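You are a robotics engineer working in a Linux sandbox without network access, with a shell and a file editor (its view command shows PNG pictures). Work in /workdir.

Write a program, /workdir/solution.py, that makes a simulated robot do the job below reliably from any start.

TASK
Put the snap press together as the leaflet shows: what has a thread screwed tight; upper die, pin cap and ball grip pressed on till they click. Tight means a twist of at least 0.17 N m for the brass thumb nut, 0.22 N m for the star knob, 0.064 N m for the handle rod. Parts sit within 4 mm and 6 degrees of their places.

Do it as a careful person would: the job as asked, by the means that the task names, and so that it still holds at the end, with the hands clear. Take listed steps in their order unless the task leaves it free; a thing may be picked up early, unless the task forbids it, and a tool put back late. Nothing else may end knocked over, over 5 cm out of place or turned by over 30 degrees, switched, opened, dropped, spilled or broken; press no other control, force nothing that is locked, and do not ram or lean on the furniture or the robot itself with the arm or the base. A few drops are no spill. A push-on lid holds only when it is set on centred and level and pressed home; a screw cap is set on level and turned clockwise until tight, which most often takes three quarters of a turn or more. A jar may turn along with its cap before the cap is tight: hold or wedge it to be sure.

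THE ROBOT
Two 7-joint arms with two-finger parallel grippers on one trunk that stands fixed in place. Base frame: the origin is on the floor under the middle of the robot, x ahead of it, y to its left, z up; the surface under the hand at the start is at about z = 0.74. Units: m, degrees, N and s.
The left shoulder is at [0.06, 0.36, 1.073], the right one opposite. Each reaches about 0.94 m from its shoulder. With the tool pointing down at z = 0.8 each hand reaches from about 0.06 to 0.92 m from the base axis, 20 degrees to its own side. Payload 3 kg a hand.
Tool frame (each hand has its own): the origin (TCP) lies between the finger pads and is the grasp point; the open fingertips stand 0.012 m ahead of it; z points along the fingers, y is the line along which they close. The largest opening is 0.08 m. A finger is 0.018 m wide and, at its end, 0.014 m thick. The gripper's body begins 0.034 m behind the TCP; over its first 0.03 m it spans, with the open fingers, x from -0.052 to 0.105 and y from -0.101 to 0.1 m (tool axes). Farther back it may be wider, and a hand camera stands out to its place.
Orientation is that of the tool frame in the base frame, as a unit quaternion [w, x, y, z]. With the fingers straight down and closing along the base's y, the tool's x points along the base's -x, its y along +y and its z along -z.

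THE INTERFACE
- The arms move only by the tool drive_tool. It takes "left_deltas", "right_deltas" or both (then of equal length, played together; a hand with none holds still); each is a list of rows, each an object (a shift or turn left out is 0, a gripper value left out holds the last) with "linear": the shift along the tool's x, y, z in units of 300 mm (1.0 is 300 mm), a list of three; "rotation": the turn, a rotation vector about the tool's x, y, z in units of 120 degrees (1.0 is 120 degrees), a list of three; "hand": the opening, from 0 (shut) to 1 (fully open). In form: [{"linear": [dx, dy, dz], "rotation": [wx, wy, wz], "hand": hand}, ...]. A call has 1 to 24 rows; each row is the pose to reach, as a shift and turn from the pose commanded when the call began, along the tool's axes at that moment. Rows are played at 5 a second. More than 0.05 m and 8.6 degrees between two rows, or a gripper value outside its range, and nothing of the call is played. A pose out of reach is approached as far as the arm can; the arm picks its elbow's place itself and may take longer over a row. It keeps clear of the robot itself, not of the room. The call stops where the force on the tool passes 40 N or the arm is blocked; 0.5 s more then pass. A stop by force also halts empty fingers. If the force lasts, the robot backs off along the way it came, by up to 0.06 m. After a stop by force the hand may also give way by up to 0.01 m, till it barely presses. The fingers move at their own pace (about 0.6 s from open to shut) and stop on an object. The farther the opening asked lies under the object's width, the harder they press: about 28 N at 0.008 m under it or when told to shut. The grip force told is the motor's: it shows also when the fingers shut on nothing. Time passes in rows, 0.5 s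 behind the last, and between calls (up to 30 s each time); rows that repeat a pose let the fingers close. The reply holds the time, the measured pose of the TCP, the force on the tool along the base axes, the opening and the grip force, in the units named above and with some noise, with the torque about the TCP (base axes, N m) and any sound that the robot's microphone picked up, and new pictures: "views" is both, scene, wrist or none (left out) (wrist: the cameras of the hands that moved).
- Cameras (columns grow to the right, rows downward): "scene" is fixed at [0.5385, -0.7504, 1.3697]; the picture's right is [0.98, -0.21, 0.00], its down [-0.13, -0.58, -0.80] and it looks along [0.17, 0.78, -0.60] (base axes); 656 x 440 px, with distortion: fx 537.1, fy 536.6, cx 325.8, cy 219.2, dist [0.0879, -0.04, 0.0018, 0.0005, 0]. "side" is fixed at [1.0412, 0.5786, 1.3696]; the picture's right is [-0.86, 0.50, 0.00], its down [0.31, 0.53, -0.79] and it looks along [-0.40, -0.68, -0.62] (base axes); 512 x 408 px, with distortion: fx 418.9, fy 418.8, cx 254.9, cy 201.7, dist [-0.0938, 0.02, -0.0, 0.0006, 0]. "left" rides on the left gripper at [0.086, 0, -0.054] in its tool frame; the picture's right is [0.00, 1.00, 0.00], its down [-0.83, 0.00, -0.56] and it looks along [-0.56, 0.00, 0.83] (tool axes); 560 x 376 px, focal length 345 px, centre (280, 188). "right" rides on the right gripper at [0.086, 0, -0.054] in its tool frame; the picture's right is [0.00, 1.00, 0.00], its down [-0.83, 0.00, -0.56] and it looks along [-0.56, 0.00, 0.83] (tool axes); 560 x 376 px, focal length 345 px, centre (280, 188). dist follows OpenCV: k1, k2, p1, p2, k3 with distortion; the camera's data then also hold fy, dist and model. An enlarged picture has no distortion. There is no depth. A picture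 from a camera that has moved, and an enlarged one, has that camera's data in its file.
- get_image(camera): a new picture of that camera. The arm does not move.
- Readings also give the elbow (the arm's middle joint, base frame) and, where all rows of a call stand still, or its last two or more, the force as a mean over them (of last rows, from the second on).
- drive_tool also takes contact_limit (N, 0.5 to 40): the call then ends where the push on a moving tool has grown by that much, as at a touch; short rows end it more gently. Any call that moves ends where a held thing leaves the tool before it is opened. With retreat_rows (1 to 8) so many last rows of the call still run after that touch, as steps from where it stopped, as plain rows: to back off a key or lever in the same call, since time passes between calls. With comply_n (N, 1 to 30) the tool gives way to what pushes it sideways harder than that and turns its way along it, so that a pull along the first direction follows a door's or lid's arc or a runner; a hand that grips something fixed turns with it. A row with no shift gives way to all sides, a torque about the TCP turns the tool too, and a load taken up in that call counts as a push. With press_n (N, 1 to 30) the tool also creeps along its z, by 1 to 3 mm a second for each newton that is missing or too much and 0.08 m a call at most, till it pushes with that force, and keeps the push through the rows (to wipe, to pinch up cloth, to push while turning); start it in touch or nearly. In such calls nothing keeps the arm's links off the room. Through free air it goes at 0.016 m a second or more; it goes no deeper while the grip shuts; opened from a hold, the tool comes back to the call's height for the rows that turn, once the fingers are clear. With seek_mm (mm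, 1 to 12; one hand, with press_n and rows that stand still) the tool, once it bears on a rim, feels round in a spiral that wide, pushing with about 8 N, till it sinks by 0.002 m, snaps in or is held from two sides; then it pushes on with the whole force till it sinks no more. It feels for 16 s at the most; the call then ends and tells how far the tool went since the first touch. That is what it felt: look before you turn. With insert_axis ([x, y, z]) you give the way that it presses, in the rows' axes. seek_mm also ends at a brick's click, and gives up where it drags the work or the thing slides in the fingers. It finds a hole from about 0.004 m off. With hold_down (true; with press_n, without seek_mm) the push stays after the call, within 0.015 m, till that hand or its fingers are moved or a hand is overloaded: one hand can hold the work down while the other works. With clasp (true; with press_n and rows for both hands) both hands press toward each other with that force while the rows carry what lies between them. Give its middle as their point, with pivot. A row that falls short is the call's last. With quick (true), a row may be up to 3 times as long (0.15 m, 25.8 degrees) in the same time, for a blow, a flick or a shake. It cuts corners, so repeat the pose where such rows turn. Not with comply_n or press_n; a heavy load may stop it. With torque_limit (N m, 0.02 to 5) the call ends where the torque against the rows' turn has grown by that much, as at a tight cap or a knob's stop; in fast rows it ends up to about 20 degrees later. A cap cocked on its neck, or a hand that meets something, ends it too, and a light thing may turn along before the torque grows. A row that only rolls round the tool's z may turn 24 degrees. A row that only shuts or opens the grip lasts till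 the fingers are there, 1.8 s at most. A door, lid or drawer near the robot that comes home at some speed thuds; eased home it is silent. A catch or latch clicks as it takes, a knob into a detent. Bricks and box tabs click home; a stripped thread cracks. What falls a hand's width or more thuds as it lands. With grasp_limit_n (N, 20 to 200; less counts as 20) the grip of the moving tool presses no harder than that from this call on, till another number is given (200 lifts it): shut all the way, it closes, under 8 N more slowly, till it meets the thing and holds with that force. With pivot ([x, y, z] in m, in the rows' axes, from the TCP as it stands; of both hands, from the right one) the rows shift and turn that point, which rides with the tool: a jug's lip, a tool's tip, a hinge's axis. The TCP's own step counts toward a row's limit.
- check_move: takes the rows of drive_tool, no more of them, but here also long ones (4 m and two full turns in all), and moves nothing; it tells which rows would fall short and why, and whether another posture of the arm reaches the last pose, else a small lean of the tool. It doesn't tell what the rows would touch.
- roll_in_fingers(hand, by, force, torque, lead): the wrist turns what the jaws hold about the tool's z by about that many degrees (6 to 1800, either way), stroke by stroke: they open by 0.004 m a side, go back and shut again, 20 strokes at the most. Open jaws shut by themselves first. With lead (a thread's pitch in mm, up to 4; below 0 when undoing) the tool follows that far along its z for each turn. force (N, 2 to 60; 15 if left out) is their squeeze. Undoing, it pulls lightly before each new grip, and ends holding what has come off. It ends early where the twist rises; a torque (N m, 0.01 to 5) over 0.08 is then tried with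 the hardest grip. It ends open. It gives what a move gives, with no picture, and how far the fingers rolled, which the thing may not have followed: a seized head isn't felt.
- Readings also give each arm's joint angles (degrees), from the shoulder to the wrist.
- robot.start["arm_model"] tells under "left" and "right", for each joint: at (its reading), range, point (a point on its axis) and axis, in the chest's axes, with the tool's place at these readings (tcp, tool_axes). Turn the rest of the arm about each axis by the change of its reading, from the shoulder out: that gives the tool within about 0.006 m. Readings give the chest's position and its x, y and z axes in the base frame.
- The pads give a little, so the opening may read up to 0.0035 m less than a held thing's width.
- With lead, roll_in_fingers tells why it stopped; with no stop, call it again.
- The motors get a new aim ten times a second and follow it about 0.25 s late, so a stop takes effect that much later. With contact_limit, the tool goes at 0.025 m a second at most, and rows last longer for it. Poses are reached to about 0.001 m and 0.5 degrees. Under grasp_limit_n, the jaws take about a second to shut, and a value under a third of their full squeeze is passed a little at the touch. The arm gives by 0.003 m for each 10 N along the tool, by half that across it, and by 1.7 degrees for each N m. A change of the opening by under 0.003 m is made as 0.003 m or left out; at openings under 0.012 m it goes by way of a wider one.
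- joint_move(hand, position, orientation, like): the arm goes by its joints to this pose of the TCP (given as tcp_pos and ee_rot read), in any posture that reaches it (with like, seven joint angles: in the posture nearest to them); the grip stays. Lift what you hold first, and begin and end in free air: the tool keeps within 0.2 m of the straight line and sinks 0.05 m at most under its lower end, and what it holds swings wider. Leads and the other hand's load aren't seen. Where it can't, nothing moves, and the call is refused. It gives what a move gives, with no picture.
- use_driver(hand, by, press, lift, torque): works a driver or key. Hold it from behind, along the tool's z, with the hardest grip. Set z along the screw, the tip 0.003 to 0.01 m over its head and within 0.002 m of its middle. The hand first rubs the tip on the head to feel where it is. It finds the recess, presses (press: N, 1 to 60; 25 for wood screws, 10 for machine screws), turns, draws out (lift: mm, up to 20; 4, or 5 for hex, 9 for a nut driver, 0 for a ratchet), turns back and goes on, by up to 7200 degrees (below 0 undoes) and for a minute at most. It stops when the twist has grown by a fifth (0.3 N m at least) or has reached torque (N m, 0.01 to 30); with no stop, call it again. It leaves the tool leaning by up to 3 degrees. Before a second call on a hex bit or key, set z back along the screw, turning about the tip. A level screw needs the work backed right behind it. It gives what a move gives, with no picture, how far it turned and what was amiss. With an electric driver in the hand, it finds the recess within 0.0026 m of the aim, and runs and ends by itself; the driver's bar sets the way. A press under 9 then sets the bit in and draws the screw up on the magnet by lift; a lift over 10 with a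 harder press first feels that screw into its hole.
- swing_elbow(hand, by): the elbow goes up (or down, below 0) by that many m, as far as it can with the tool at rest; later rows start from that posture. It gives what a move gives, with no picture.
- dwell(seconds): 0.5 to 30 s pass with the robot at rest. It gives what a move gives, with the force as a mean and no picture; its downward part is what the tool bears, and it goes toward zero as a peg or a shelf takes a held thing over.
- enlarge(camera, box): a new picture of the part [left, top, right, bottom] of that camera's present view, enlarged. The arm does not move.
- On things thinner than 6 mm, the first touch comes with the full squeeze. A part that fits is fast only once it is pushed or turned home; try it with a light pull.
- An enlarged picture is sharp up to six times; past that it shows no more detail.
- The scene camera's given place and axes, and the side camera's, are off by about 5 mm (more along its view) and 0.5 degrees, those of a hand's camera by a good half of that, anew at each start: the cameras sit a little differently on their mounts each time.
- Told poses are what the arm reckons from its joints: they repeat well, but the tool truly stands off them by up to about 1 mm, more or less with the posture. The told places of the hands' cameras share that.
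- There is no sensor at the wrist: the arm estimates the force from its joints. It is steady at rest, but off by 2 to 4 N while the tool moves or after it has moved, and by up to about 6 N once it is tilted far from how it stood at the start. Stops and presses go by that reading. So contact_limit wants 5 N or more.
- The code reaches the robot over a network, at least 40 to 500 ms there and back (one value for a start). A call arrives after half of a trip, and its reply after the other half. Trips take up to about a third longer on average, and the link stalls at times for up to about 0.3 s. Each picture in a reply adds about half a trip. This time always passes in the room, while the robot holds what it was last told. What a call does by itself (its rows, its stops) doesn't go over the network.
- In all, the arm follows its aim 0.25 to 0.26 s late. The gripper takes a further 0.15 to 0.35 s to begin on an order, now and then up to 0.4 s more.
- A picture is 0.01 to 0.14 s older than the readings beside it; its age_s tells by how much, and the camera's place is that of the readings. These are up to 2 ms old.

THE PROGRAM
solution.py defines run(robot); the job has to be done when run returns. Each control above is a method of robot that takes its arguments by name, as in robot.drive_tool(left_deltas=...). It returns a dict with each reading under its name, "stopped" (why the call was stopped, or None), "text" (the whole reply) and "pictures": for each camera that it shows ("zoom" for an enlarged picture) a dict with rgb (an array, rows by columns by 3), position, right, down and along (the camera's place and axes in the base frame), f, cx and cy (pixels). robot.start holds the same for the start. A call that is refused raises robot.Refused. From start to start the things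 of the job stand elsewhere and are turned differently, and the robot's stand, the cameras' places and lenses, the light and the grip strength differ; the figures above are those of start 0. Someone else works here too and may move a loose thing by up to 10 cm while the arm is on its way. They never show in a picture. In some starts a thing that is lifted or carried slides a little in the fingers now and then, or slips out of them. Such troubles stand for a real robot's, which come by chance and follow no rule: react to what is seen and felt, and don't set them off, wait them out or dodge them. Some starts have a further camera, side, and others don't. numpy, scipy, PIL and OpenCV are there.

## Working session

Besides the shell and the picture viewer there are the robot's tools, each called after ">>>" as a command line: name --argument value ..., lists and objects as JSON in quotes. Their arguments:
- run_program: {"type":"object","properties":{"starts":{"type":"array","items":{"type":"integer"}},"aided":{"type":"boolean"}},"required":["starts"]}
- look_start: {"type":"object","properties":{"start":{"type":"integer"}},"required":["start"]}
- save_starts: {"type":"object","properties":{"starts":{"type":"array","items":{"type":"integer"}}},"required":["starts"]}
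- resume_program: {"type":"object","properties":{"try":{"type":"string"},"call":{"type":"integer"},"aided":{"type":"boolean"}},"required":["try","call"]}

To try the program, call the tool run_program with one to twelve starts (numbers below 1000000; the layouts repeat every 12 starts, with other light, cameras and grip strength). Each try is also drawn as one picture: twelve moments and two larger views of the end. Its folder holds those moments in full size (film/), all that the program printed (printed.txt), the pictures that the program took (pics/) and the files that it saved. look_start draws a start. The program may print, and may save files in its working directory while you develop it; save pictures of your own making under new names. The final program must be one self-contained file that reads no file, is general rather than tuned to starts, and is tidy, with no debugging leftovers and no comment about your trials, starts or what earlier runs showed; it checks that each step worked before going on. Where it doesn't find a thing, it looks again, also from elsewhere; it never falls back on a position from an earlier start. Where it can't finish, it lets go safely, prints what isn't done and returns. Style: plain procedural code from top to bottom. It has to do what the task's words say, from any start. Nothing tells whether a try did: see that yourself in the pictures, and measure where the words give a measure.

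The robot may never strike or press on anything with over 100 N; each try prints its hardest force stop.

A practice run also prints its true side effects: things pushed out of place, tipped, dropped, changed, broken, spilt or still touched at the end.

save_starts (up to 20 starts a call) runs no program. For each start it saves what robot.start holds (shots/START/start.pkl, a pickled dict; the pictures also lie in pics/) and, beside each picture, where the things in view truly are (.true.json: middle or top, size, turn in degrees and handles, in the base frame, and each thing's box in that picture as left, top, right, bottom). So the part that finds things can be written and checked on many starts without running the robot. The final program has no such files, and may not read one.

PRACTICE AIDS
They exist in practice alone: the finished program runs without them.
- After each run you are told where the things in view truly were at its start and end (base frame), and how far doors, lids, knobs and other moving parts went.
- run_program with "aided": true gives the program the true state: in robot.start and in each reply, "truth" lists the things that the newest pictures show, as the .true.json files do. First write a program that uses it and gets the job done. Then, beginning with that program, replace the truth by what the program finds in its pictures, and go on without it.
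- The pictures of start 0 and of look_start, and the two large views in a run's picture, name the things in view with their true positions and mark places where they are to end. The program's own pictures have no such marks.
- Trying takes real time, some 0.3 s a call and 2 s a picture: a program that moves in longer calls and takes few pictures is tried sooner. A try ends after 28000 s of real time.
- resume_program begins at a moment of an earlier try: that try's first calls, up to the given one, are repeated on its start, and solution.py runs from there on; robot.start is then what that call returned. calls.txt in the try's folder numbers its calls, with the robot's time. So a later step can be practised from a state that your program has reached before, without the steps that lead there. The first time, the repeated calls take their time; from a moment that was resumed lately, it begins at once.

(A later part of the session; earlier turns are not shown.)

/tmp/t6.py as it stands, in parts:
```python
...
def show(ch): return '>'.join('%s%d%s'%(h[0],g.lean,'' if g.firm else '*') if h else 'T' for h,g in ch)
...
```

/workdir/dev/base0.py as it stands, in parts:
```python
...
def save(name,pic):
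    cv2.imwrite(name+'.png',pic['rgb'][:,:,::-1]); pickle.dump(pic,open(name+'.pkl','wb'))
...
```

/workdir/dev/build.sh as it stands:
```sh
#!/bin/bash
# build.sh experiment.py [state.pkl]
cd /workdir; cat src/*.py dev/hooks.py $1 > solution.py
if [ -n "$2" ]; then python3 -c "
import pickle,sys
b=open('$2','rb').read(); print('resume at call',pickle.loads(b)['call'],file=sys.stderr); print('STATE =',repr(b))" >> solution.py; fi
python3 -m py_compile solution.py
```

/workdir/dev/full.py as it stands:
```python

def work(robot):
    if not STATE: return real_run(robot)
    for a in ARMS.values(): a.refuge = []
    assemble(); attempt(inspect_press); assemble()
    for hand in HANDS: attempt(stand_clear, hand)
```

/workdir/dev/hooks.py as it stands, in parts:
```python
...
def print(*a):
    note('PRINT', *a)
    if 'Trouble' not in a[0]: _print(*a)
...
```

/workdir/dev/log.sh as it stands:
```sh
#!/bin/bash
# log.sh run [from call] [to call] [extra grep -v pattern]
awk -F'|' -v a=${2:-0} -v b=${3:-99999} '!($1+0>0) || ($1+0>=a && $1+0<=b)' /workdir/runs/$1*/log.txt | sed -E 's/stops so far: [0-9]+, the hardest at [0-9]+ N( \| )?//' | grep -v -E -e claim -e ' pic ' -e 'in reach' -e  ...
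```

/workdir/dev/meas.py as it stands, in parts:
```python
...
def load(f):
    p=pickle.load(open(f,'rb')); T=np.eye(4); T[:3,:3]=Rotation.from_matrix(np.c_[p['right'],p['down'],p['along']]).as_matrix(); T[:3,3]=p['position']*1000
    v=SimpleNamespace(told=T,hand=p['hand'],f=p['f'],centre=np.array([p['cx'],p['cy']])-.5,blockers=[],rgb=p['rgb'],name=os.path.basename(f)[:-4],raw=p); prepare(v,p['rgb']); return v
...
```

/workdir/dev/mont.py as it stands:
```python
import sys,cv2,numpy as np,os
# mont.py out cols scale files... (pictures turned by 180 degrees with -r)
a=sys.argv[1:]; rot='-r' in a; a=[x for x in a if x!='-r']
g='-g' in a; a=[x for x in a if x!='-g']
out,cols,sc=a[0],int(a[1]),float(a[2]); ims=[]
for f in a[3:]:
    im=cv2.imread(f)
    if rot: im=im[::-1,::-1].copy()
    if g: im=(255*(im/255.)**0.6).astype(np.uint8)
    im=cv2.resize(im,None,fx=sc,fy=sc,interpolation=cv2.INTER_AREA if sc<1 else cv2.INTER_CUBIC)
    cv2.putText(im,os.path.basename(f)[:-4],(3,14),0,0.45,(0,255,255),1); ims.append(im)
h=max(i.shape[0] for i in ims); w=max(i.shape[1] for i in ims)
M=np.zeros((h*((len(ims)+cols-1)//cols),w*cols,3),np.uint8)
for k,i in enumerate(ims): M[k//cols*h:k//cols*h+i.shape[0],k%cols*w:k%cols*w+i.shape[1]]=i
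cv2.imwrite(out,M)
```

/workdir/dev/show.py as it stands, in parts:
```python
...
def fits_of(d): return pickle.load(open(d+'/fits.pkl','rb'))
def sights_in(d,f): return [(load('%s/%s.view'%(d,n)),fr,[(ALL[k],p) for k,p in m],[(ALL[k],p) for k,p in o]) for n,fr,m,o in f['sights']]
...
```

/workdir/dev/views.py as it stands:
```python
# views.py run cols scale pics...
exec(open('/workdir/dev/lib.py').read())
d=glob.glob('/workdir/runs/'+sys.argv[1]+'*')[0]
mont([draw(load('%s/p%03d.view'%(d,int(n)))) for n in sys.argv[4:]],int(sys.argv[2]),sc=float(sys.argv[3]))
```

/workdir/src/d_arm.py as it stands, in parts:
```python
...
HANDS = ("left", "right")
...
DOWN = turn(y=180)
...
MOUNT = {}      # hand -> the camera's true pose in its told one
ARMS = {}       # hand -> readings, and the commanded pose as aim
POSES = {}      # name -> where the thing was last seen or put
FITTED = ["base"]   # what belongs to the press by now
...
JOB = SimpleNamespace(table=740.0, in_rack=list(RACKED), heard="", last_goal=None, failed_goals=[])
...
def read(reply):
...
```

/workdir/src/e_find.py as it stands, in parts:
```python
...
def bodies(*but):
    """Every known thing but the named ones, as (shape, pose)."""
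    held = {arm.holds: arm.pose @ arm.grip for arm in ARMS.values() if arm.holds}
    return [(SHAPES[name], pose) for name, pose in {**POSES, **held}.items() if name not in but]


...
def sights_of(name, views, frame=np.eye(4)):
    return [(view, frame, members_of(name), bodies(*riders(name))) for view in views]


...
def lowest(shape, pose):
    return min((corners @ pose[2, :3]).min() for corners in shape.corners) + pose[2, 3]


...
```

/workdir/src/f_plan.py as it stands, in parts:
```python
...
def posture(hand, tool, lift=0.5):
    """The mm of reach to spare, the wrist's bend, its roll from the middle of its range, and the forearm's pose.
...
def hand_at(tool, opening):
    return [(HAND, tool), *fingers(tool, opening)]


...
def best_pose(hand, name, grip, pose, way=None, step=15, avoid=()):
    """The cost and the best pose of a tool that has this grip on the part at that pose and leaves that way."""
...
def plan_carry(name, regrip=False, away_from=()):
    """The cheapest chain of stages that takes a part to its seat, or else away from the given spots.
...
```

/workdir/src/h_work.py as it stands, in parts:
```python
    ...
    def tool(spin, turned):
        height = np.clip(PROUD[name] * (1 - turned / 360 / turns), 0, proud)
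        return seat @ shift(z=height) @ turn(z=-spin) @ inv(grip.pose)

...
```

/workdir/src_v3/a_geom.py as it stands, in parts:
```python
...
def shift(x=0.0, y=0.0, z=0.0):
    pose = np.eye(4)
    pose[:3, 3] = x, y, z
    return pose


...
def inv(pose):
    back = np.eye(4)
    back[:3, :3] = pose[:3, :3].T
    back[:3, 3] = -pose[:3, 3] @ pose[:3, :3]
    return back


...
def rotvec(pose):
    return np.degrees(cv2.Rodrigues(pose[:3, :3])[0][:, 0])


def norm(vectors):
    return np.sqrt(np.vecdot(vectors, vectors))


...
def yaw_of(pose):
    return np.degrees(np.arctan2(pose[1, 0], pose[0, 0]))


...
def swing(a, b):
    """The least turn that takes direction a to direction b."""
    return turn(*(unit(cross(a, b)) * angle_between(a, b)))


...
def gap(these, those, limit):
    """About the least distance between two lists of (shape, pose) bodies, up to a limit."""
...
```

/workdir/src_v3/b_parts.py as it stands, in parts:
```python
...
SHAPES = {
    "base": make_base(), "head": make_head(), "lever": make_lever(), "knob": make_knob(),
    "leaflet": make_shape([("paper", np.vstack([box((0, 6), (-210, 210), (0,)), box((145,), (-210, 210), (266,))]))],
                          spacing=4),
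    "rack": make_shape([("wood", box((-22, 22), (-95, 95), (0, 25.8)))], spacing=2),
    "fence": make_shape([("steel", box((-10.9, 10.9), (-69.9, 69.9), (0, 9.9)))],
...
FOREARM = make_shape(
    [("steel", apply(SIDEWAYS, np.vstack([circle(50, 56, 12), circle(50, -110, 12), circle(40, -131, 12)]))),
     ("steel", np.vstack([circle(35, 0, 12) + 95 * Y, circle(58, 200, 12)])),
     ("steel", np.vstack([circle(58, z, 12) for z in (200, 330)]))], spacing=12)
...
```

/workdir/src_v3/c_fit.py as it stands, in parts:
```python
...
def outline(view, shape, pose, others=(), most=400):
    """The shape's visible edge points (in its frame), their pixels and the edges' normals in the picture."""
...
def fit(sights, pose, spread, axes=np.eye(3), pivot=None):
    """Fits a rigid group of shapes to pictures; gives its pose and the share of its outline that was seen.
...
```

```bash
cd /workdir; export OMP_NUM_THREADS=1; awk -F'|' '$1==327' runs/038_start146/log.txt | cut -c1-400; cat > /tmp/h.py <<'E'
import glob,re
for d in sorted(glob.glob('/workdir/runs/03[3-8]*')):
    L=open(d+'/log.txt').read().split('\n')
    for i,l in enumerate(L):
        if 'seating head' in l:
            out=[d[-12:],l.split('head')[1].replace('  ',' ')[-22:]]
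            for m in L[i+1:i+60]:
                if ' grip 0' in m: out.append(m.split('grip')[1])
                if ' slide ' in m: out.append(re.findall(r'[-\d.]+',m.split('slide')[1])[2])
                if 'TROUBLE' in m or 'SEATED' in m: break
            print(' '.join(out[:10]))
E
python3 /tmp/h.py; cat dev/show.py
```

```text
327|637   > drive_tool {'contact_limit': 15} stops so far: 1, the hardest at 40 N | stopped in row 7 (left hand): the force on the tool passed its limit at 40 N (the readings are from after the stop); the commanded pose is now the measured one
327|637 close_in 0 [0. 0. 0.] [-0.03 -0.13  0.11] [-0.4  1.1  3.8]
327|637 PRINT Trouble: the left hand was stopped on its way in.
327|637 TROUBLE the left hand was stopped on its way in
033_start121 -1.] [-0.97 -0.26 0. ]  0.34 [-0.69 -0.09 -0.35 -0.01 -0.14  0.14] 52.73 2.93 0.43
033_start125 . -1.] [-1.  0.02 0. ]  0.73 [ 0.09 -0.2   0.4  -0.04  0.13  0.05] 53.07 2.97 -0.53
033_start126 -1.] [-0.97 -0.24 0. ]  0.70 [-0.5  -0.24  0.13  0.07  0.58  0.13] 52.76 30.46 53.56 31.46 52.76 3.26 -0.24
033_start127 99] [-0.99 0.07 -0.12]  0.66 [-0.78 -0.   -0.05  0.08  0.44  0.17] 52.42 3.62 0.42
034_start128 97] [-0.97 0.05 -0.24]  0.63 [-0.14 -0.11 -0.78 -0.23  0.32  0.08] 52.55 31.25 52.35 31.75 53.15 3.95 0.25
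034_start129 9] [-0.99 -0.03 -0.12]  0.66 [ 0.02  0.02 -0.32  0.05  0.18  0.05] 52.66 31.66 52.36 31.66 52.56 3.26 0.06
034_start130 9] [-0.99 -0.04 -0.12]  0.70 [-0.68  0.27 -0.02  0.13  0.71  0.  ] 52.92 3.12 -0.08
034_start131 -1.] [-0.96 -0.27 0. ]  0.72 [ 0.21 -0.    0.11 -0.13 -0.15  0.07] 52.78 2.98 -0.12
036_start132 -1.] [-0.99 -0.1  0. ]  0.68 [ 0.08 -0.02 -0.21  0.26  0.04  0.12] 52.66 2.36 0.46
036_start134 -1.] [-0.97 -0.25 0. ]  0.73 [-0.24 -0.06 -0.26 -0.11  0.21  0.02] 53.17 2.27 -0.23
036_start135 . -1.] [-1.  0.02 0. ]  0.68 [-0.96 -0.35 -0.21  0.31  0.49  0.06] 52.9 30.5 53.4 31.5 52.8 2.9 -0.2
036_start140 99] [-0.99 0.07 -0.12]  0.71 [-0.47  0.   -0.43 -0.    0.55  0.06] 53.13 2.53 0.13
/037_start11 -1.] [-0.96 -0.26 0. ]
s/037_start4 -1.] [-0.98 -0.21 0. ]
s/037_start4 -1.] [-0.98 -0.21 0. ]  0.65 [-0.06  0.07 -0.38  0.19  0.04  0.06] 53.21 3.11 0.51
s/037_start7 99] [-0.99 0.04 -0.12]
038_start136 -1.] [-0.98 -0.2  0. ]  0.73 [-1.17  0.48  0.51  0.37  0.67  0.3 ] 53.27 7.27 53.57 28.97 53.97 15.77 53.37
038_start136  ] [-0.98 -0.21 -0.01]  0.75 [-0.05 -0.65 -0.14  0.04 -1.65 -0.07] 52.58 5.28 4.68 52.68 29.18 53.78 12.58
038_start136 -1.] [ 0.98 0.21 -0. ]  0.80 [-1.52 -0.71 -0.09  0.13  1.   -0.16] 52.84 31.74 52.54 2.94 0.84
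038_start146 -1.] [-0.97 -0.25 0. ]  0.72 [-1.31 -0.15  0.23  0.44  0.64  0.07] 52.99 9.59 53.19 30.09 53.49 14.19 52.99
038_start146  ] [-0.97 -0.25 -0.01]  0.73 [ 0.02 -0.29  0.59  0.03 -1.57  0.01] 52.77 7.37 53.87 29.77 53.17 14.47 52.07
038_start146 -1.] [-0.97 -0.25 0. ]  0.67 [-0.79  0.73 -0.34  0.23  0.11 -0.02] 53.16 3.96 0.16
038_start147 . -1.] [-1.  0.02 0. ]  0.68 [-0.26 -0.03  0.25  0.44  0.39  0.11] 52.7 30.3 52.7 31.3 53.3 2.8 -0.5
038_start153 9] [-0.99 -0.01 -0.12]  0.69 [ 0.1  -0.16 -0.55  0.3   0.12  0.01] 53.45 29.15 53.95 31.35 53.05 2.25 -0.25
# show.py run [who-filter] [from call] [to call]: overlays of the fits
exec(open('/workdir/dev/lib.py').read())
ALL={**SHAPES,'FINGER':FINGER,'HAND':HAND}
def fits_of(d): return pickle.load(open(d+'/fits.pkl','rb'))
def sights_in(d,f): return [(load('%s/%s.view'%(d,n)),fr,[(ALL[k],p) for k,p in m],[(ALL[k],p) for k,p in o]) for n,fr,m,o in f['sights']]
def overlay(sight,pose,text=''):
    v,fr,m,o=sight; B=[(s,fr@pose@p) for s,p in m]
    px=np.vstack([outline(v,*b,B[:k]+B[k+1:]+o,most=300)[1] for k,b in enumerate(B)])
    return draw(v,np.vstack([px]*(1+500//max(1,len(px)))),text)
if __name__=='__main__':
    d=glob.glob('/workdir/runs/'+sys.argv[1]+'*')[0]; who=sys.argv[2] if len(sys.argv)>2 else ''; lo,hi=(list(map(int,sys.argv[3:5]))+[0,9999][len(sys.argv[3:5]):])
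    ims=[]
    for f in fits_of(d):
        if any(w in f['who'] for w in who.split(',')) and lo<=f['call']<=hi:
            S=sights_in(d,f)
            for s in S[:1] if 'press' in f['who'] else S[-1:]: ims.append(overlay(s,f['result'][0],'%s %d %.2f'%(f['who'],f['call'],f['result'][1])))
    print(len(ims)); ims=ims[-12:]; mont(ims,3 if len(ims)>4 else 2 if len(ims)!=3 else 3,sc=1 if len(ims)<=9 else .9)
```

```bash
cd /workdir; export OMP_NUM_THREADS=1; cat > dev/bundle.py <<'E'
# bundle.py RUN...: camera rotation errors from all whole look_at_press views
import sys
_a=sys.argv[1:]; __name__='x'
exec(open('/workdir/dev/show.py').read())
def note(*a): pass
for r in _a:
  for d in sorted(glob.glob('/workdir/runs/'+r+'*')):
    F=[f for f in fits_of(d) if f['who']=='look_at_press' and f['sights'][0][2][0][0]=='base']
    rows={h:[] for h in HANDS}
    for f in F:
        v,fr,m,o=sights_in(d,dict(sights=f['sights'][:1]))[0]
        ch=f['result'][0]; base=ch@m[0][1]
        others=o+[(s,ch@p) for s,p in m[1:]]
        p,seen=fit([(v,np.eye(4),[(SHAPES['base'],np.eye(4))],others)],base,[1.5,1.5,1.5,.6,.6,.5])
        n=len(outline(v,SHAPES['base'],p,others,5000)[0])
        if seen>0.55 and n>350:
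            tilt=rotvec(swing(Z,p[:3,2]))
            if abs(v.tool[2,2])>0.85: rows[v.hand].append(np.r_[tilt@v.tool[:3,:2],p[2,3]-740,yaw_of(v.tool@inv(DOWN)),p[:2,3]])
    for h in HANDS:
        R=np.array(rows[h])
        if len(R): print(d[-12:],h,len(R),'tilt',np.median(R[:,:3],0),'sd',R[:,:3].std(0))
        if os.environ.get('V'): print(R)
E
(python3 dev/bundle.py 038 > /tmp/b1.txt &  python3 dev/bundle.py 036 > /tmp/b2.txt; wait); cat /tmp/b1.txt /tmp/b2.txt; V=1 python3 dev/bundle.py 038_start146
```

```text
038_start136 left 8 tilt [ 0.13  0.48 -0.99] sd [0.06 0.1  0.21]
038_start136 right 10 tilt [ 0.3   0.8  -0.85] sd [0.14 0.09 0.22]
038_start146 left 12 tilt [ 0.27  0.66 -0.66] sd [0.1  0.09 0.45]
038_start146 right 10 tilt [ 0.04  0.32 -1.01] sd [0.2  0.08 0.28]
038_start147 left 13 tilt [ 0.39 -0.18 -0.56] sd [0.11 0.1  0.41]
038_start147 right 8 tilt [-0.15 -0.01 -0.53] sd [0.17 0.11 0.29]
038_start153 left 11 tilt [ 0.18 -0.17  0.17] sd [0.05 0.18 0.32]
038_start153 right 4 tilt [-0.    0.03 -0.14] sd [0.06 0.03 0.24]
036_start132 left 7 tilt [ 0.13  0.16 -0.18] sd [0.08 0.07 0.42]
036_start132 right 9 tilt [ 0.01 -0.03 -1.13] sd [0.22 0.07 0.29]
036_start134 left 9 tilt [-0.14  0.17 -0.31] sd [0.1  0.06 0.22]
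036_start134 right 9 tilt [ 0.23  0.   -0.7 ] sd [0.13 0.14 0.12]
036_start135 left 9 tilt [ 0.23 -0.   -0.67] sd [0.11 0.14 0.46]
036_start135 right 8 tilt [-0.21  0.04 -0.35] sd [0.24 0.14 0.61]
036_start140 left 8 tilt [ 0.03  0.06 -0.52] sd [0.1  0.08 0.12]
036_start140 right 11 tilt [ 0.12  0.05 -0.53] sd [0.15 0.08 0.3 ]
038_start146 left 12 tilt [ 0.27  0.66 -0.66] sd [0.1  0.09 0.45]
[[   0.21    0.63   -0.53  -74.98  743.16   14.46]
 [   0.27    0.74   -0.24  -75.36  742.9    14.58]
 [   0.38    0.7     0.01   24.57  742.96   13.96]
 [   0.43    0.69   -0.02   24.59  742.45   14.06]
 [   0.27    0.75    0.2    14.71  741.06   13.78]
 [   0.3     0.74    0.23   14.32  740.99   13.68]
 [   0.23    0.62   -0.79 -145.81  744.16   16.57]
 [   0.21    0.5    -0.86 -145.21  744.06   16.99]
 [   0.44    0.5    -1.     -0.28  741.41   14.12]
 [   0.41    0.53   -0.87   -0.31  741.22   14.15]
 [   0.1     0.69   -0.81   14.7   741.2    13.13]
 [   0.18    0.55   -0.89   15.19  741.03   13.45]]
038_start146 right 10 tilt [ 0.04  0.32 -1.01] sd [0.2  0.08 0.28]
[[ -0.01   0.34  -0.72  69.76 740.98  13.09]
 [  0.05   0.27  -0.9   69.75 741.13  13.26]
 [  0.04   0.4   -0.77  64.79 741.24  13.17]
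 [  0.04   0.18  -0.99  64.82 741.49  13.19]
 [ -0.17   0.38  -1.08 114.26 740.75  13.67]
 [ -0.25   0.39  -1.03 114.08 740.83  13.71]
 [  0.26   0.25  -1.47  24.42 740.55  12.79]
 [  0.25   0.23  -1.6   24.4  740.44  12.92]
 [  0.26   0.4   -0.84  74.85 740.44  12.2 ]
 [  0.43   0.3   -1.23  74.82 740.5   12.62]]
```

```bash
cd /workdir; export OMP_NUM_THREADS=1; cat > dev/level.py <<'E'
import sys
_a=sys.argv[1:]; __name__='x'
exec(open('/workdir/dev/show.py').read())
def note(*a): pass
for r in _a:
  for d in sorted(glob.glob('/workdir/runs/'+r+'*')):
    st=pickle.load(open(d+'/state_holder.pkl','rb')); POSES.clear(); POSES.update(st['POSES']); POSES.pop('holder')
    views=[load(d+'/p%03d.view'%k) for k in range(1,7)]; MOUNT.update(st['MOUNT'])
    for h in HANDS:
        out=[]
        for v in views:
            if v.hand==h:
                p,seen=fit(sights_of('base',[v]),POSES['base'],[2,2,2,.6,.6,.5])
                n=len(outline(v,SHAPES['base'],p,bodies('base'),5000)[0])
                if n>100: out.append('%d %.2f %s'%(n,seen,np.r_[rotvec(swing(Z,p[:3,2]))@v.tool[:3,:2],p[2,3]-740]))
        print(d[-12:],h,' | '.join(out))
E
(python3 dev/level.py 038 > /tmp/b1.txt &  python3 dev/level.py 036 > /tmp/b2.txt; wait); cat /tmp/b1.txt /tmp/b2.txt
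```

```text
038_start136 left 730 0.76 [ 0.16  0.5  -1.29] | 288 0.86 [-0.    0.58 -0.77] | 914 0.84 [ 0.16  0.34 -1.21]
038_start136 right 868 0.81 [ 0.26  0.65 -2.28] | 960 0.86 [ 0.2   0.74 -2.3 ]
038_start146 left 530 0.88 [ 0.22  0.54 -2.33] | 503 0.79 [-0.02  0.72  0.67] | 908 0.85 [ 0.34  0.46 -1.28]
038_start146 right 660 0.81 [-0.03  0.25 -1.94] | 872 0.77 [ 0.06  0.22 -1.69] | 823 0.84 [ 0.02  0.24 -1.92]
038_start147 left 920 0.81 [ 0.34 -0.04  0.56] | 949 0.79 [ 0.27 -0.08  0.38] | 879 0.80 [ 0.3  -0.07 -0.72]
038_start147 right 862 0.78 [ 0.06  0.12 -0.8 ] | 917 0.76 [-0.16  0.01 -1.63] | 317 0.89 [ 0.12  0.34 -0.82]
038_start153 left 615 0.84 [ 0.23 -0.16  1.09] | 681 0.82 [ 0.11 -0.26  0.4 ] | 851 0.75 [ 0.09 -0.19 -0.21]
038_start153 right 466 0.76 [ 0.09 -0.23  0.14] | 733 0.75 [-0.15 -0.21 -1.02] | 266 0.88 [ 0.09 -0.16 -1.07]
036_start132 left 680 0.78 [-0.05  0.23 -0.77] | 245 0.84 [-0.03  0.5  -0.83] | 860 0.77 [ 0.19  0.13 -0.9 ]
036_start132 right 869 0.78 [ 0.14  0.22 -2.17] | 867 0.77 [ 0.06 -0.01 -1.88] | 948 0.85 [ 0.2   0.   -2.27]
036_start134 left 846 0.84 [-0.03  0.15 -0.62] | 441 0.82 [-0.07  0.11 -0.91] | 915 0.82 [ 0.09  0.04 -0.86]
036_start134 right 883 0.80 [ 0.19  0.03 -1.71] | 867 0.82 [ 0.34 -0.11 -1.16] | 832 0.87 [ 0.16 -0.08 -2.31]
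036_start135 left 883 0.79 [ 0.19  0.07 -1.02] | 947 0.78 [ 0.1   0.1  -0.88] | 872 0.77 [ 0.1   0.03 -1.36]
036_start135 right 166 0.91 [ 0.09  0.33 -0.64] | 910 0.74 [-0.18  0.17 -1.99] | 310 0.85 [ 0.14  0.05 -1.16]
036_start140 left 759 0.82 [-0.08  0.22 -0.84] | 293 0.86 [-0.23  0.21 -1.32] | 844 0.79 [ 0.05 -0.02 -2.01]
036_start140 right 566 0.78 [ 0.21  0.12 -1.72] | 866 0.76 [ 0.16  0.05 -1.6 ] | 916 0.84 [ 0.11  0.08 -2.04]
```

```bash
cd /workdir; export OMP_NUM_THREADS=1; ls runs/038_start146 | grep -v view | tr '\n' ' '; sed -n '323,330p' runs/038_start146/calls.txt | cut -c1-300; awk -F'|' '$1>=320 && $1<=329' runs/038_start146/log.txt | grep -E 'pic|elbow|check' | cut -c1-200; cat > /tmp/c.py <<'E'
exec(open('/workdir/dev/lib.py').read())
def note(*a): pass
d='/workdir/runs/038_start146'
st=pickle.load(open(d+'/state_head.pkl','rb')); POSES.update(st['POSES']); FITTED[:]=st['FITTED']; ARMS.update(st['ARMS']); vars(JOB).update(st['JOB'])
stages=plan_carry('collar'); hand,grip=stages[0]
c,tool=best_pose(hand,'collar',grip,POSES['collar']); print(c,tool, posture(hand,tool)[:3])
for dd in (0,1):
  t=shift(3.19*dd,2.14*dd,0)@tool
  for n,p in POSES.items():
    g=[gap([b],[(SHAPES[n],p)],40) for b in hand_at(t,42)+[(FOREARM,posture(hand,t,.8)[3])]]
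    if min(g)<40: print(n,np.array(g),p[:3,3])
  print([lowest(*b)-740 for b in hand_at(t,42)])
E
python3 /tmp/c.py
```

```text
calls.txt film film.png fits.pkl log.txt pics printed.txt solution.py state_ball.pkl state_cap.pkl state_collar.pkl state_end.pkl state_fence.pkl state_first_nut.pkl state_head.pkl state_holder.pkl state_knob.pkl state_lever.pkl state_lower_die.pkl state_pin.pkl state_ram.pkl state_rod.pkl state_second_nut.pkl state_spacer.pkl state_spring.pkl state_upper_die.pkl 323 628.8 s check_move
324 633.2 s drive_tool
325 633.3 s enlarge
326 634.8 s drive_tool
327 637.0 s drive_tool
328 638.3 s drive_tool
329 640.9 s drive_tool
330 642.0 s drive_tool
320|622 pic p046 right
321|622 check every row is in reach
322|628 elbow right [ -8.  13.  -8. 118.   3.  50. -18.] [-16.  13.   0. 117.   0.  50. -16.] 
323|628 check every row is in reach
324|633 elbow left [18. 74. -7. 49. -4. 28. 21.] [ 14.  74.   0.  49. -15.  29.  25.] 
325|633 pic p047 left
72.96095398433637 [[ -0.87  -0.     0.5  905.13]
 [ -0.     1.    -0.   153.  ]
 [ -0.5   -0.    -0.87 755.08]
 [  0.     0.     0.     1.  ]] (np.float64(1.9214061239855482), np.float64(38.41831513306745), np.float64(66.87698979371996))
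base [15.16 40.   40.   40.  ] [740.08  13.02 739.16]
head [ 5.83 40.   40.   23.06] [742.99  13.78 838.96]
knob [19.77 32.9  40.   40.  ] [833.14 217.53 740.  ]
collar [26.67  4.6   4.6  40.  ] [906.78 153.   740.  ]
spacer [20.89 40.   40.   40.  ] [788.46  25.64 803.96]
ram [16.57 40.   40.   40.  ] [871.7  279.52 819.9 ]
[np.float64(5.58791554116749), np.float64(1.8533971478314015), np.float64(1.853398593398083)]
base [17.3  40.   40.   36.19] [740.08  13.02 739.16]
head [ 8.6 40.  40.  24.4] [742.99  13.78 838.96]
knob [22.4  35.57 40.   40.  ] [833.14 217.53 740.  ]
collar [26.67  6.74  2.46 40.  ] [906.78 153.   740.  ]
spacer [22.95 40.   40.   40.  ] [788.46  25.64 803.96]
ram [14.43 40.   40.   40.  ] [871.7  279.52 819.9 ]
[np.float64(5.58791554116749), np.float64(1.8533971478314015), np.float64(1.853398593398083)]
```

```bash
cd /workdir; cat > solution.py <<'E'
import numpy as np
from scipy.spatial.transform import Rotation
from PIL import Image
def run(robot):
    r=robot.start
    R=Rotation.from_quat(np.roll(r['left_ee_rot'],-1)).as_matrix()
    print(r['left_tcp_pos'],r['left_ee_rot'],r['left_joint angles'],r['left_elbow'])
    for d in (15,5,2,2,1,1,1,1,1,1):
        r=robot.drive_tool(left_deltas=[{'linear':(R.T@[0,0,-d*k/4/300]).tolist()} for k in (1,2,3,4,4,4)])
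        print(r['left_tcp_pos'],r['left_force'],r['left_wrist_torque'],r['stopped'])
        if r['stopped'] or np.linalg.norm(r['left_force'])>12: break
    print(r['left_joint angles'],r['left_elbow'])
    for c in ('scene','side'):
        try:
            p=robot.get_image(camera=c)['pictures'][c]
            q=np.array([.80,.10,.88])-p['position']; u=np.array([q@p['right'],q@p['down']])/(q@p['along'])*p['f']+[p['cx'],p['cy']]
            z=robot.enlarge(camera=c,box=[int(u[0]-105),int(u[1]-75),int(u[0]+105),int(u[1]+75)])['pictures']['zoom']
            Image.fromarray(z['rgb']).save(c+'_z.png')
        except Exception as e: print(str(e)[:80])
E
```

```text
(no output)
```

>>> resume_program --try "038_start146" --call 326

```text
start 146: the program ran to its end; ended at 653 s after 14 calls; force stops 0; side effects: none; picture: runs/039_start146/film.png
truly, at the start (base frame, m): press base middle [0.742, 0.014, 0.818], turned -75.0 degrees; die holder middle [0.717, -0.163, 0.75], turned -62.0 degrees; cupped lower die middle [0.861, -0.202, 0.767], turned -111.0 degrees; cloth fence middle [0.568, -0.131, 0.745], turned -84.0 degrees; square spacer middle [0.805, 0.157, 0.757], turned -120.0 degrees; press head middle [0.636, 0.172, 0.787], turned -74.0 degrees; clamp collar middle [0.91, 0.154, 0.744], turned -123.0 degrees; return spring middle [0.821, 0.271, 0.752], turned -113.0 degrees; press ram middle [0.874, 0.28, 0.78], turned -57.0 degrees; lever block middle [0.6, 0.265, 0.758], turned -99.0 degrees; pivot pin middle [0.829, -0.286, 0.772], turned -111.0 degrees; brass thumb nut middle [0.635, -0.164, 0.747], turned -70.0 degrees; brass thumb nut middle [0.634, -0.215, 0.747], turned -104.0 degrees; star knob middle [0.836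, 0.218, 0.75], turned -71.0 degrees; brass upper die middle [0.845, -0.244, 0.769], turned -111.0 degrees; pin cap middle [0.699, -0.337, 0.747], turned -57.0 degrees
truly, at the end (base frame, m): press base middle [0.742, 0.014, 0.818], turned -75.0 degrees; die holder middle [0.699, 0.003, 0.771], turned -51.0 degrees; cupped lower die middle [0.699, 0.003, 0.783], turned -85.0 degrees; cloth fence middle [0.729, 0.011, 0.765], turned -75.0 degrees; square spacer middle [0.791, 0.027, 0.822], turned -75.0 degrees; press head middle [0.744, 0.015, 0.887], turned -75.0 degrees; clamp collar middle [0.91, 0.154, 0.744], turned -123.0 degrees; return spring middle [0.821, 0.271, 0.752], turned -113.0 degrees; press ram middle [0.874, 0.28, 0.78], turned -57.0 degrees; lever block middle [0.6, 0.265, 0.758], turned -99.0 degrees; pivot pin middle [0.829, -0.286, 0.772], turned -111.0 degrees; brass thumb nut middle [0.743, -0.04, 0.777], turned -75.0 degrees; star knob middle [0.836, 0.218, 0.75], turned -71.0 degrees; brass upper die middle [0.845, -0.244, 0.769], turned -111.0 degrees; pin cap middle [0.699, -0.337, 0.747], turned -57.0 degrees; handle rod middle [0.812, -0.333, 0.782], turned -111.0 degrees
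[0.9081, 0.1535, 0.7853] [0.257, 0.0, 0.966, 0.001] [17.4, 78.6, -6.9, 43.2, -4.2, 29.8, 21.0] [0.3739, 0.272, 1.0552]
[0.908, 0.1535, 0.7707] [0.6, 0.3, 3.5] [0.16, 0.33, 0.07] None
[0.9078, 0.1531, 0.7652] [0.6, 0.9, 3.9] [0.02, 0.36, -0.1] None
[0.9077, 0.1531, 0.7634] [0.5, 0.6, 4.3] [-0.15, 0.32, -0.11] None
[0.9078, 0.1532, 0.7613] [0.5, 0.6, 4.3] [-0.02, 0.32, -0.07] None
[0.9076, 0.1532, 0.76] [-0.3, 0.9, 3.6] [-0.07, 0.25, -0.05] None
[0.9076, 0.1532, 0.7592] [-0.3, 1.2, 3.5] [-0.13, 0.29, -0.02] None
[0.9075, 0.1531, 0.7585] [0.0, 1.5, 3.5] [-0.15, 0.34, 0.0] None
[0.9074, 0.1532, 0.7573] [0.2, 1.0, 3.3] [-0.05, 0.35, 0.02] None
[0.9075, 0.1531, 0.7563] [-0.1, 0.6, 3.2] [-0.04, 0.33, 0.02] None
[0.9074, 0.153, 0.7551] [-0.3, 0.8, 2.7] [0.0, 0.29, 0.03] None
[16.8, 86.7, -7.0, 32.7, -4.0, 32.2, 21.1] [0.3691, 0.2771, 1.01]
```

```bash
cd /workdir; dev/build.sh dev/full.py; ls runs/039_start146/*.png; python3 dev/mont.py pics/m1.png 2 1 runs/039_start146/*_z.png
```

```text
runs/039_start146/film.png
runs/039_start146/scene_z.png
runs/039_start146/side_z.png
```

View /workdir/pics/m1.png

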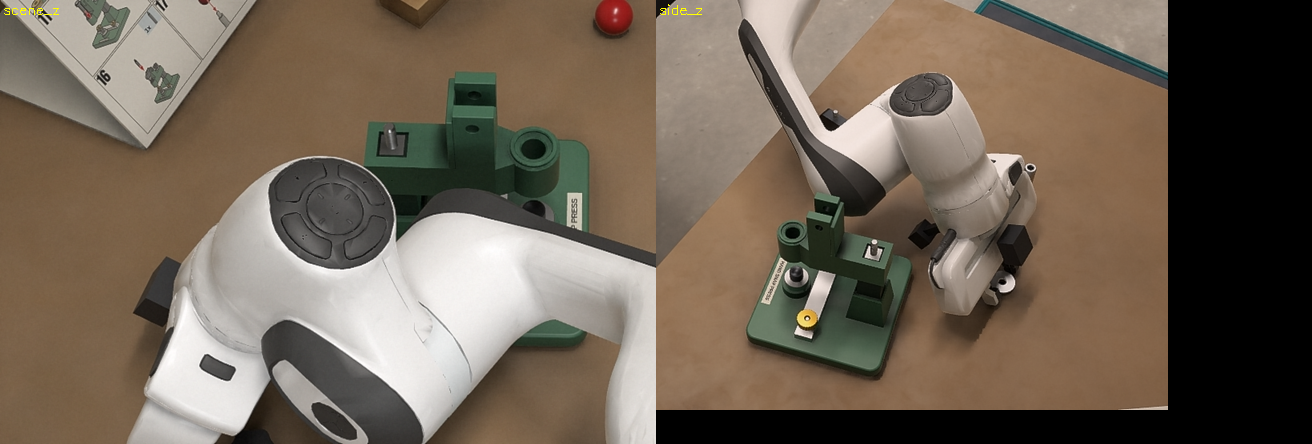

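```bash
cd /workdir; dev/log.sh 038_start146 440 462 'close_in|contact_limit' | cut -c1-170 | head; dev/log.sh 038_start147 728 775 'close_in|contact_limit' | cut -c1-190 | head -20; for r in 033 034 036 038; do grep -h "SEATED head" runs/$r*/log.txt | sed 's/(.*)//' | cut -d' ' -f4-; done | head -16; grep -h -c "collar does not show" runs/03[3468]*/log.txt | tr '\n' ' '; grep -h "SEATED collar" runs/03[3468]*/log.txt | cut -d' ' -f4- | cut -c1-100
```

```text
444|850 take knob 0.17 [669.94 420.49 739.97  -0.1    0.36 -23.75] [-0.4   0.4  -0.09 -0.04 -0.01 11.46]
444|850 TROUBLE the knob is not where it was
728|1294 slide [ 0.51 43.34 -0.13] [-0.4  1.4 -0.6]
729|1297 slide [ 0.01  2.94 -0.33] [ 0.1  2.6 -0.3]
730|1299 slide [ 0.41  0.44 -0.23] [-0.3  2.5 -1.4]
734|1302 press base 0.68 [0.39 0.46 0.29] [-0.13  0.35 -0.1 ]
734|1302 press head 0.69 [-0.11 -0.13 -0.06] [-0.    0.    0.24]
734|1302 SEATED pin (0.00 0.00 0.00 0.00 0.00 0.00 0.06 0.10 0.14 0.17 0.18 0.16 0.12) [ 0.24 -0.62 37.73  0.29  0.16 -0.  ]
734|1302 TROUBLE the pin does not show in its place
744|1314 examine pin ((0.66 111 [ 0.01  1.   -0.  ]) (0.66 125 [ 0.01  1.   -0.01])) [734.64  72.75 921.39]
744|1314 STATE pin
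744|1314 PLAN cap 19.86 ([ 548.46 -115.11] (right 0 16 True))
750|1329 take cap 0.14 [ 544.75 -117.17  740.      0.      0.      0.  ] [-3.71 -2.06 -0.    0.    0.    0.  ]
750|1329 TROUBLE the cap is not where it was
772|1353 examine cap ((0.64 93 [-0. -0.  1.]) (0.66 99 [-0.03  0.    1.  ])) [ 601.87 -190.29  739.52]
772|1353 tone cap 1.74
772|1353 PLAN cap 19.78 ([ 601.87 -190.29] (right 0 16 True))
775|1361 take cap 0.65 [ 601.82 -190.66  740.32    0.      0.   -177.3 ] [-0.06 -0.37  0.32  0.    0.    0.  ]
 [ 0.46  0.19 -0.89 -0.2  -0.87  0.02]
 [ 0.65 -0.15 -0.94  0.08 -1.07  0.  ]
 [ 0.27 -0.1  -0.71  0.01 -0.89  0.02]
 [ 0.45  0.15 -0.45  0.06 -1.06  0.23]
 [ 0.44 -0.01 -0.88  0.12 -0.77 -0.02]
 [ 0.25  0.23 -0.94 -0.02 -1.2  -0.04]
 [ 0.37 -0.2  -0.81  0.06 -0.83  0.02]
 [ 0.17  0.03 -0.76  0.25 -1.09  0.07]
 [ 0.3   0.07 -0.79 -0.11 -1.09 -0.21]
 [ 0.64 -0.03 -1.01  0.1  -1.05 -0.05]
 [ 0.54 -0.08 -0.47  0.   -1.05  0.08]
 [ 0.47  0.09 -0.87  0.08 -1.    0.09]
 [ 0.01 -0.2  -0.65  0.04 -1.67 -0.09]
 [ 0.58  0.25 -0.9  -0.16 -0.85 -0.14]
 [ 0.4  -0.01 -0.77 -0.3  -1.24 -0.  ]
 [-0.13  0.03 -1.74 -0.19 -0.1   0.17]
0 2 2 2 2 2 4 2 2 2 0 2 2 0 0 2 (0.80 0.80 0.80 0.79 0.32 0.31 0.25 0.20) [-0.32 -0.3  -0.22 -0.11  0.53  0.  ]
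(0.00 0.00 0.00 0.00 0.00 0.00 0.00 0.73) [-0.88 -0.03 16.76 -0.01  0.42  0.  ]
(0.00 0.00 0.00 0.00 0.00 0.00 0.00 0.67) [-1.12 -0.01 15.82 -0.    0.51  0.  ]
(0.00 0.00 0.00 0.00 0.00 0.00 0.00 0.72) [-0.91 -0.02 16.65 -0.01  0.43  0.  ]
(0.00 0.00 0.00 0.00 0.00 0.00 0.00 0.00) [0. 0. 0. 0. 0. 0.]
(0.00 0.00 0.00 0.00 0.00 0.00 0.00 0.00) [0. 0. 0. 0. 0. 0.]
(0.00 0.00 0.00 0.00 0.00 0.00 0.00 0.00) [0. 0. 0. 0. 0. 0.]
(0.00 0.00 0.00 0.00 0.00 0.00 0.00 0.00) [0. 0. 0. 0. 0. 0.]
(0.00 0.00 0.00 0.45 0.38 0.30 0.17 0.13) [-0.03  0.15  8.89  0.04  0.02 -0.  ]
(0.00 0.00 0.00 0.10 0.12 0.04 0.08 0.09) [-0.09  0.2  11.69 -0.   -0.02 -0.  ]
(0.74 0.74 0.72 0.14 0.14 0.14 0.07 0.07) [ 0.35 -0.07  1.03 -0.73 -0.82 -0.01]
(0.00 0.00 0.00 0.00 0.00 0.00 0.00 0.00) [0. 0. 0. 0. 0. 0.]
(0.00 0.00 0.00 0.00 0.00 0.00 0.81 0.65) [-0.39 -0.02 16.17 -0.01  0.19  0.  ]
(0.72 0.78 0.79 0.30 0.28 0.17 0.17 0.16) [ 0.77  0.8   0.7   0.75  1.73 -0.01]
(0.70 0.68 0.64 0.18 0.23 0.21 0.15 0.10) [ 0.11 -0.1   1.25 -0.44 -0.42 -0.  ]
(0.00 0.00 0.00 0.00 0.00 0.00 0.00 0.00) [0. 0. 0. 0. 0. 0.]
```

```bash
cd /workdir; export OMP_NUM_THREADS=1; python3 dev/views.py 038_start147 3 0.7 121 126 118 120 123 125
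```

```text
(no output)
```

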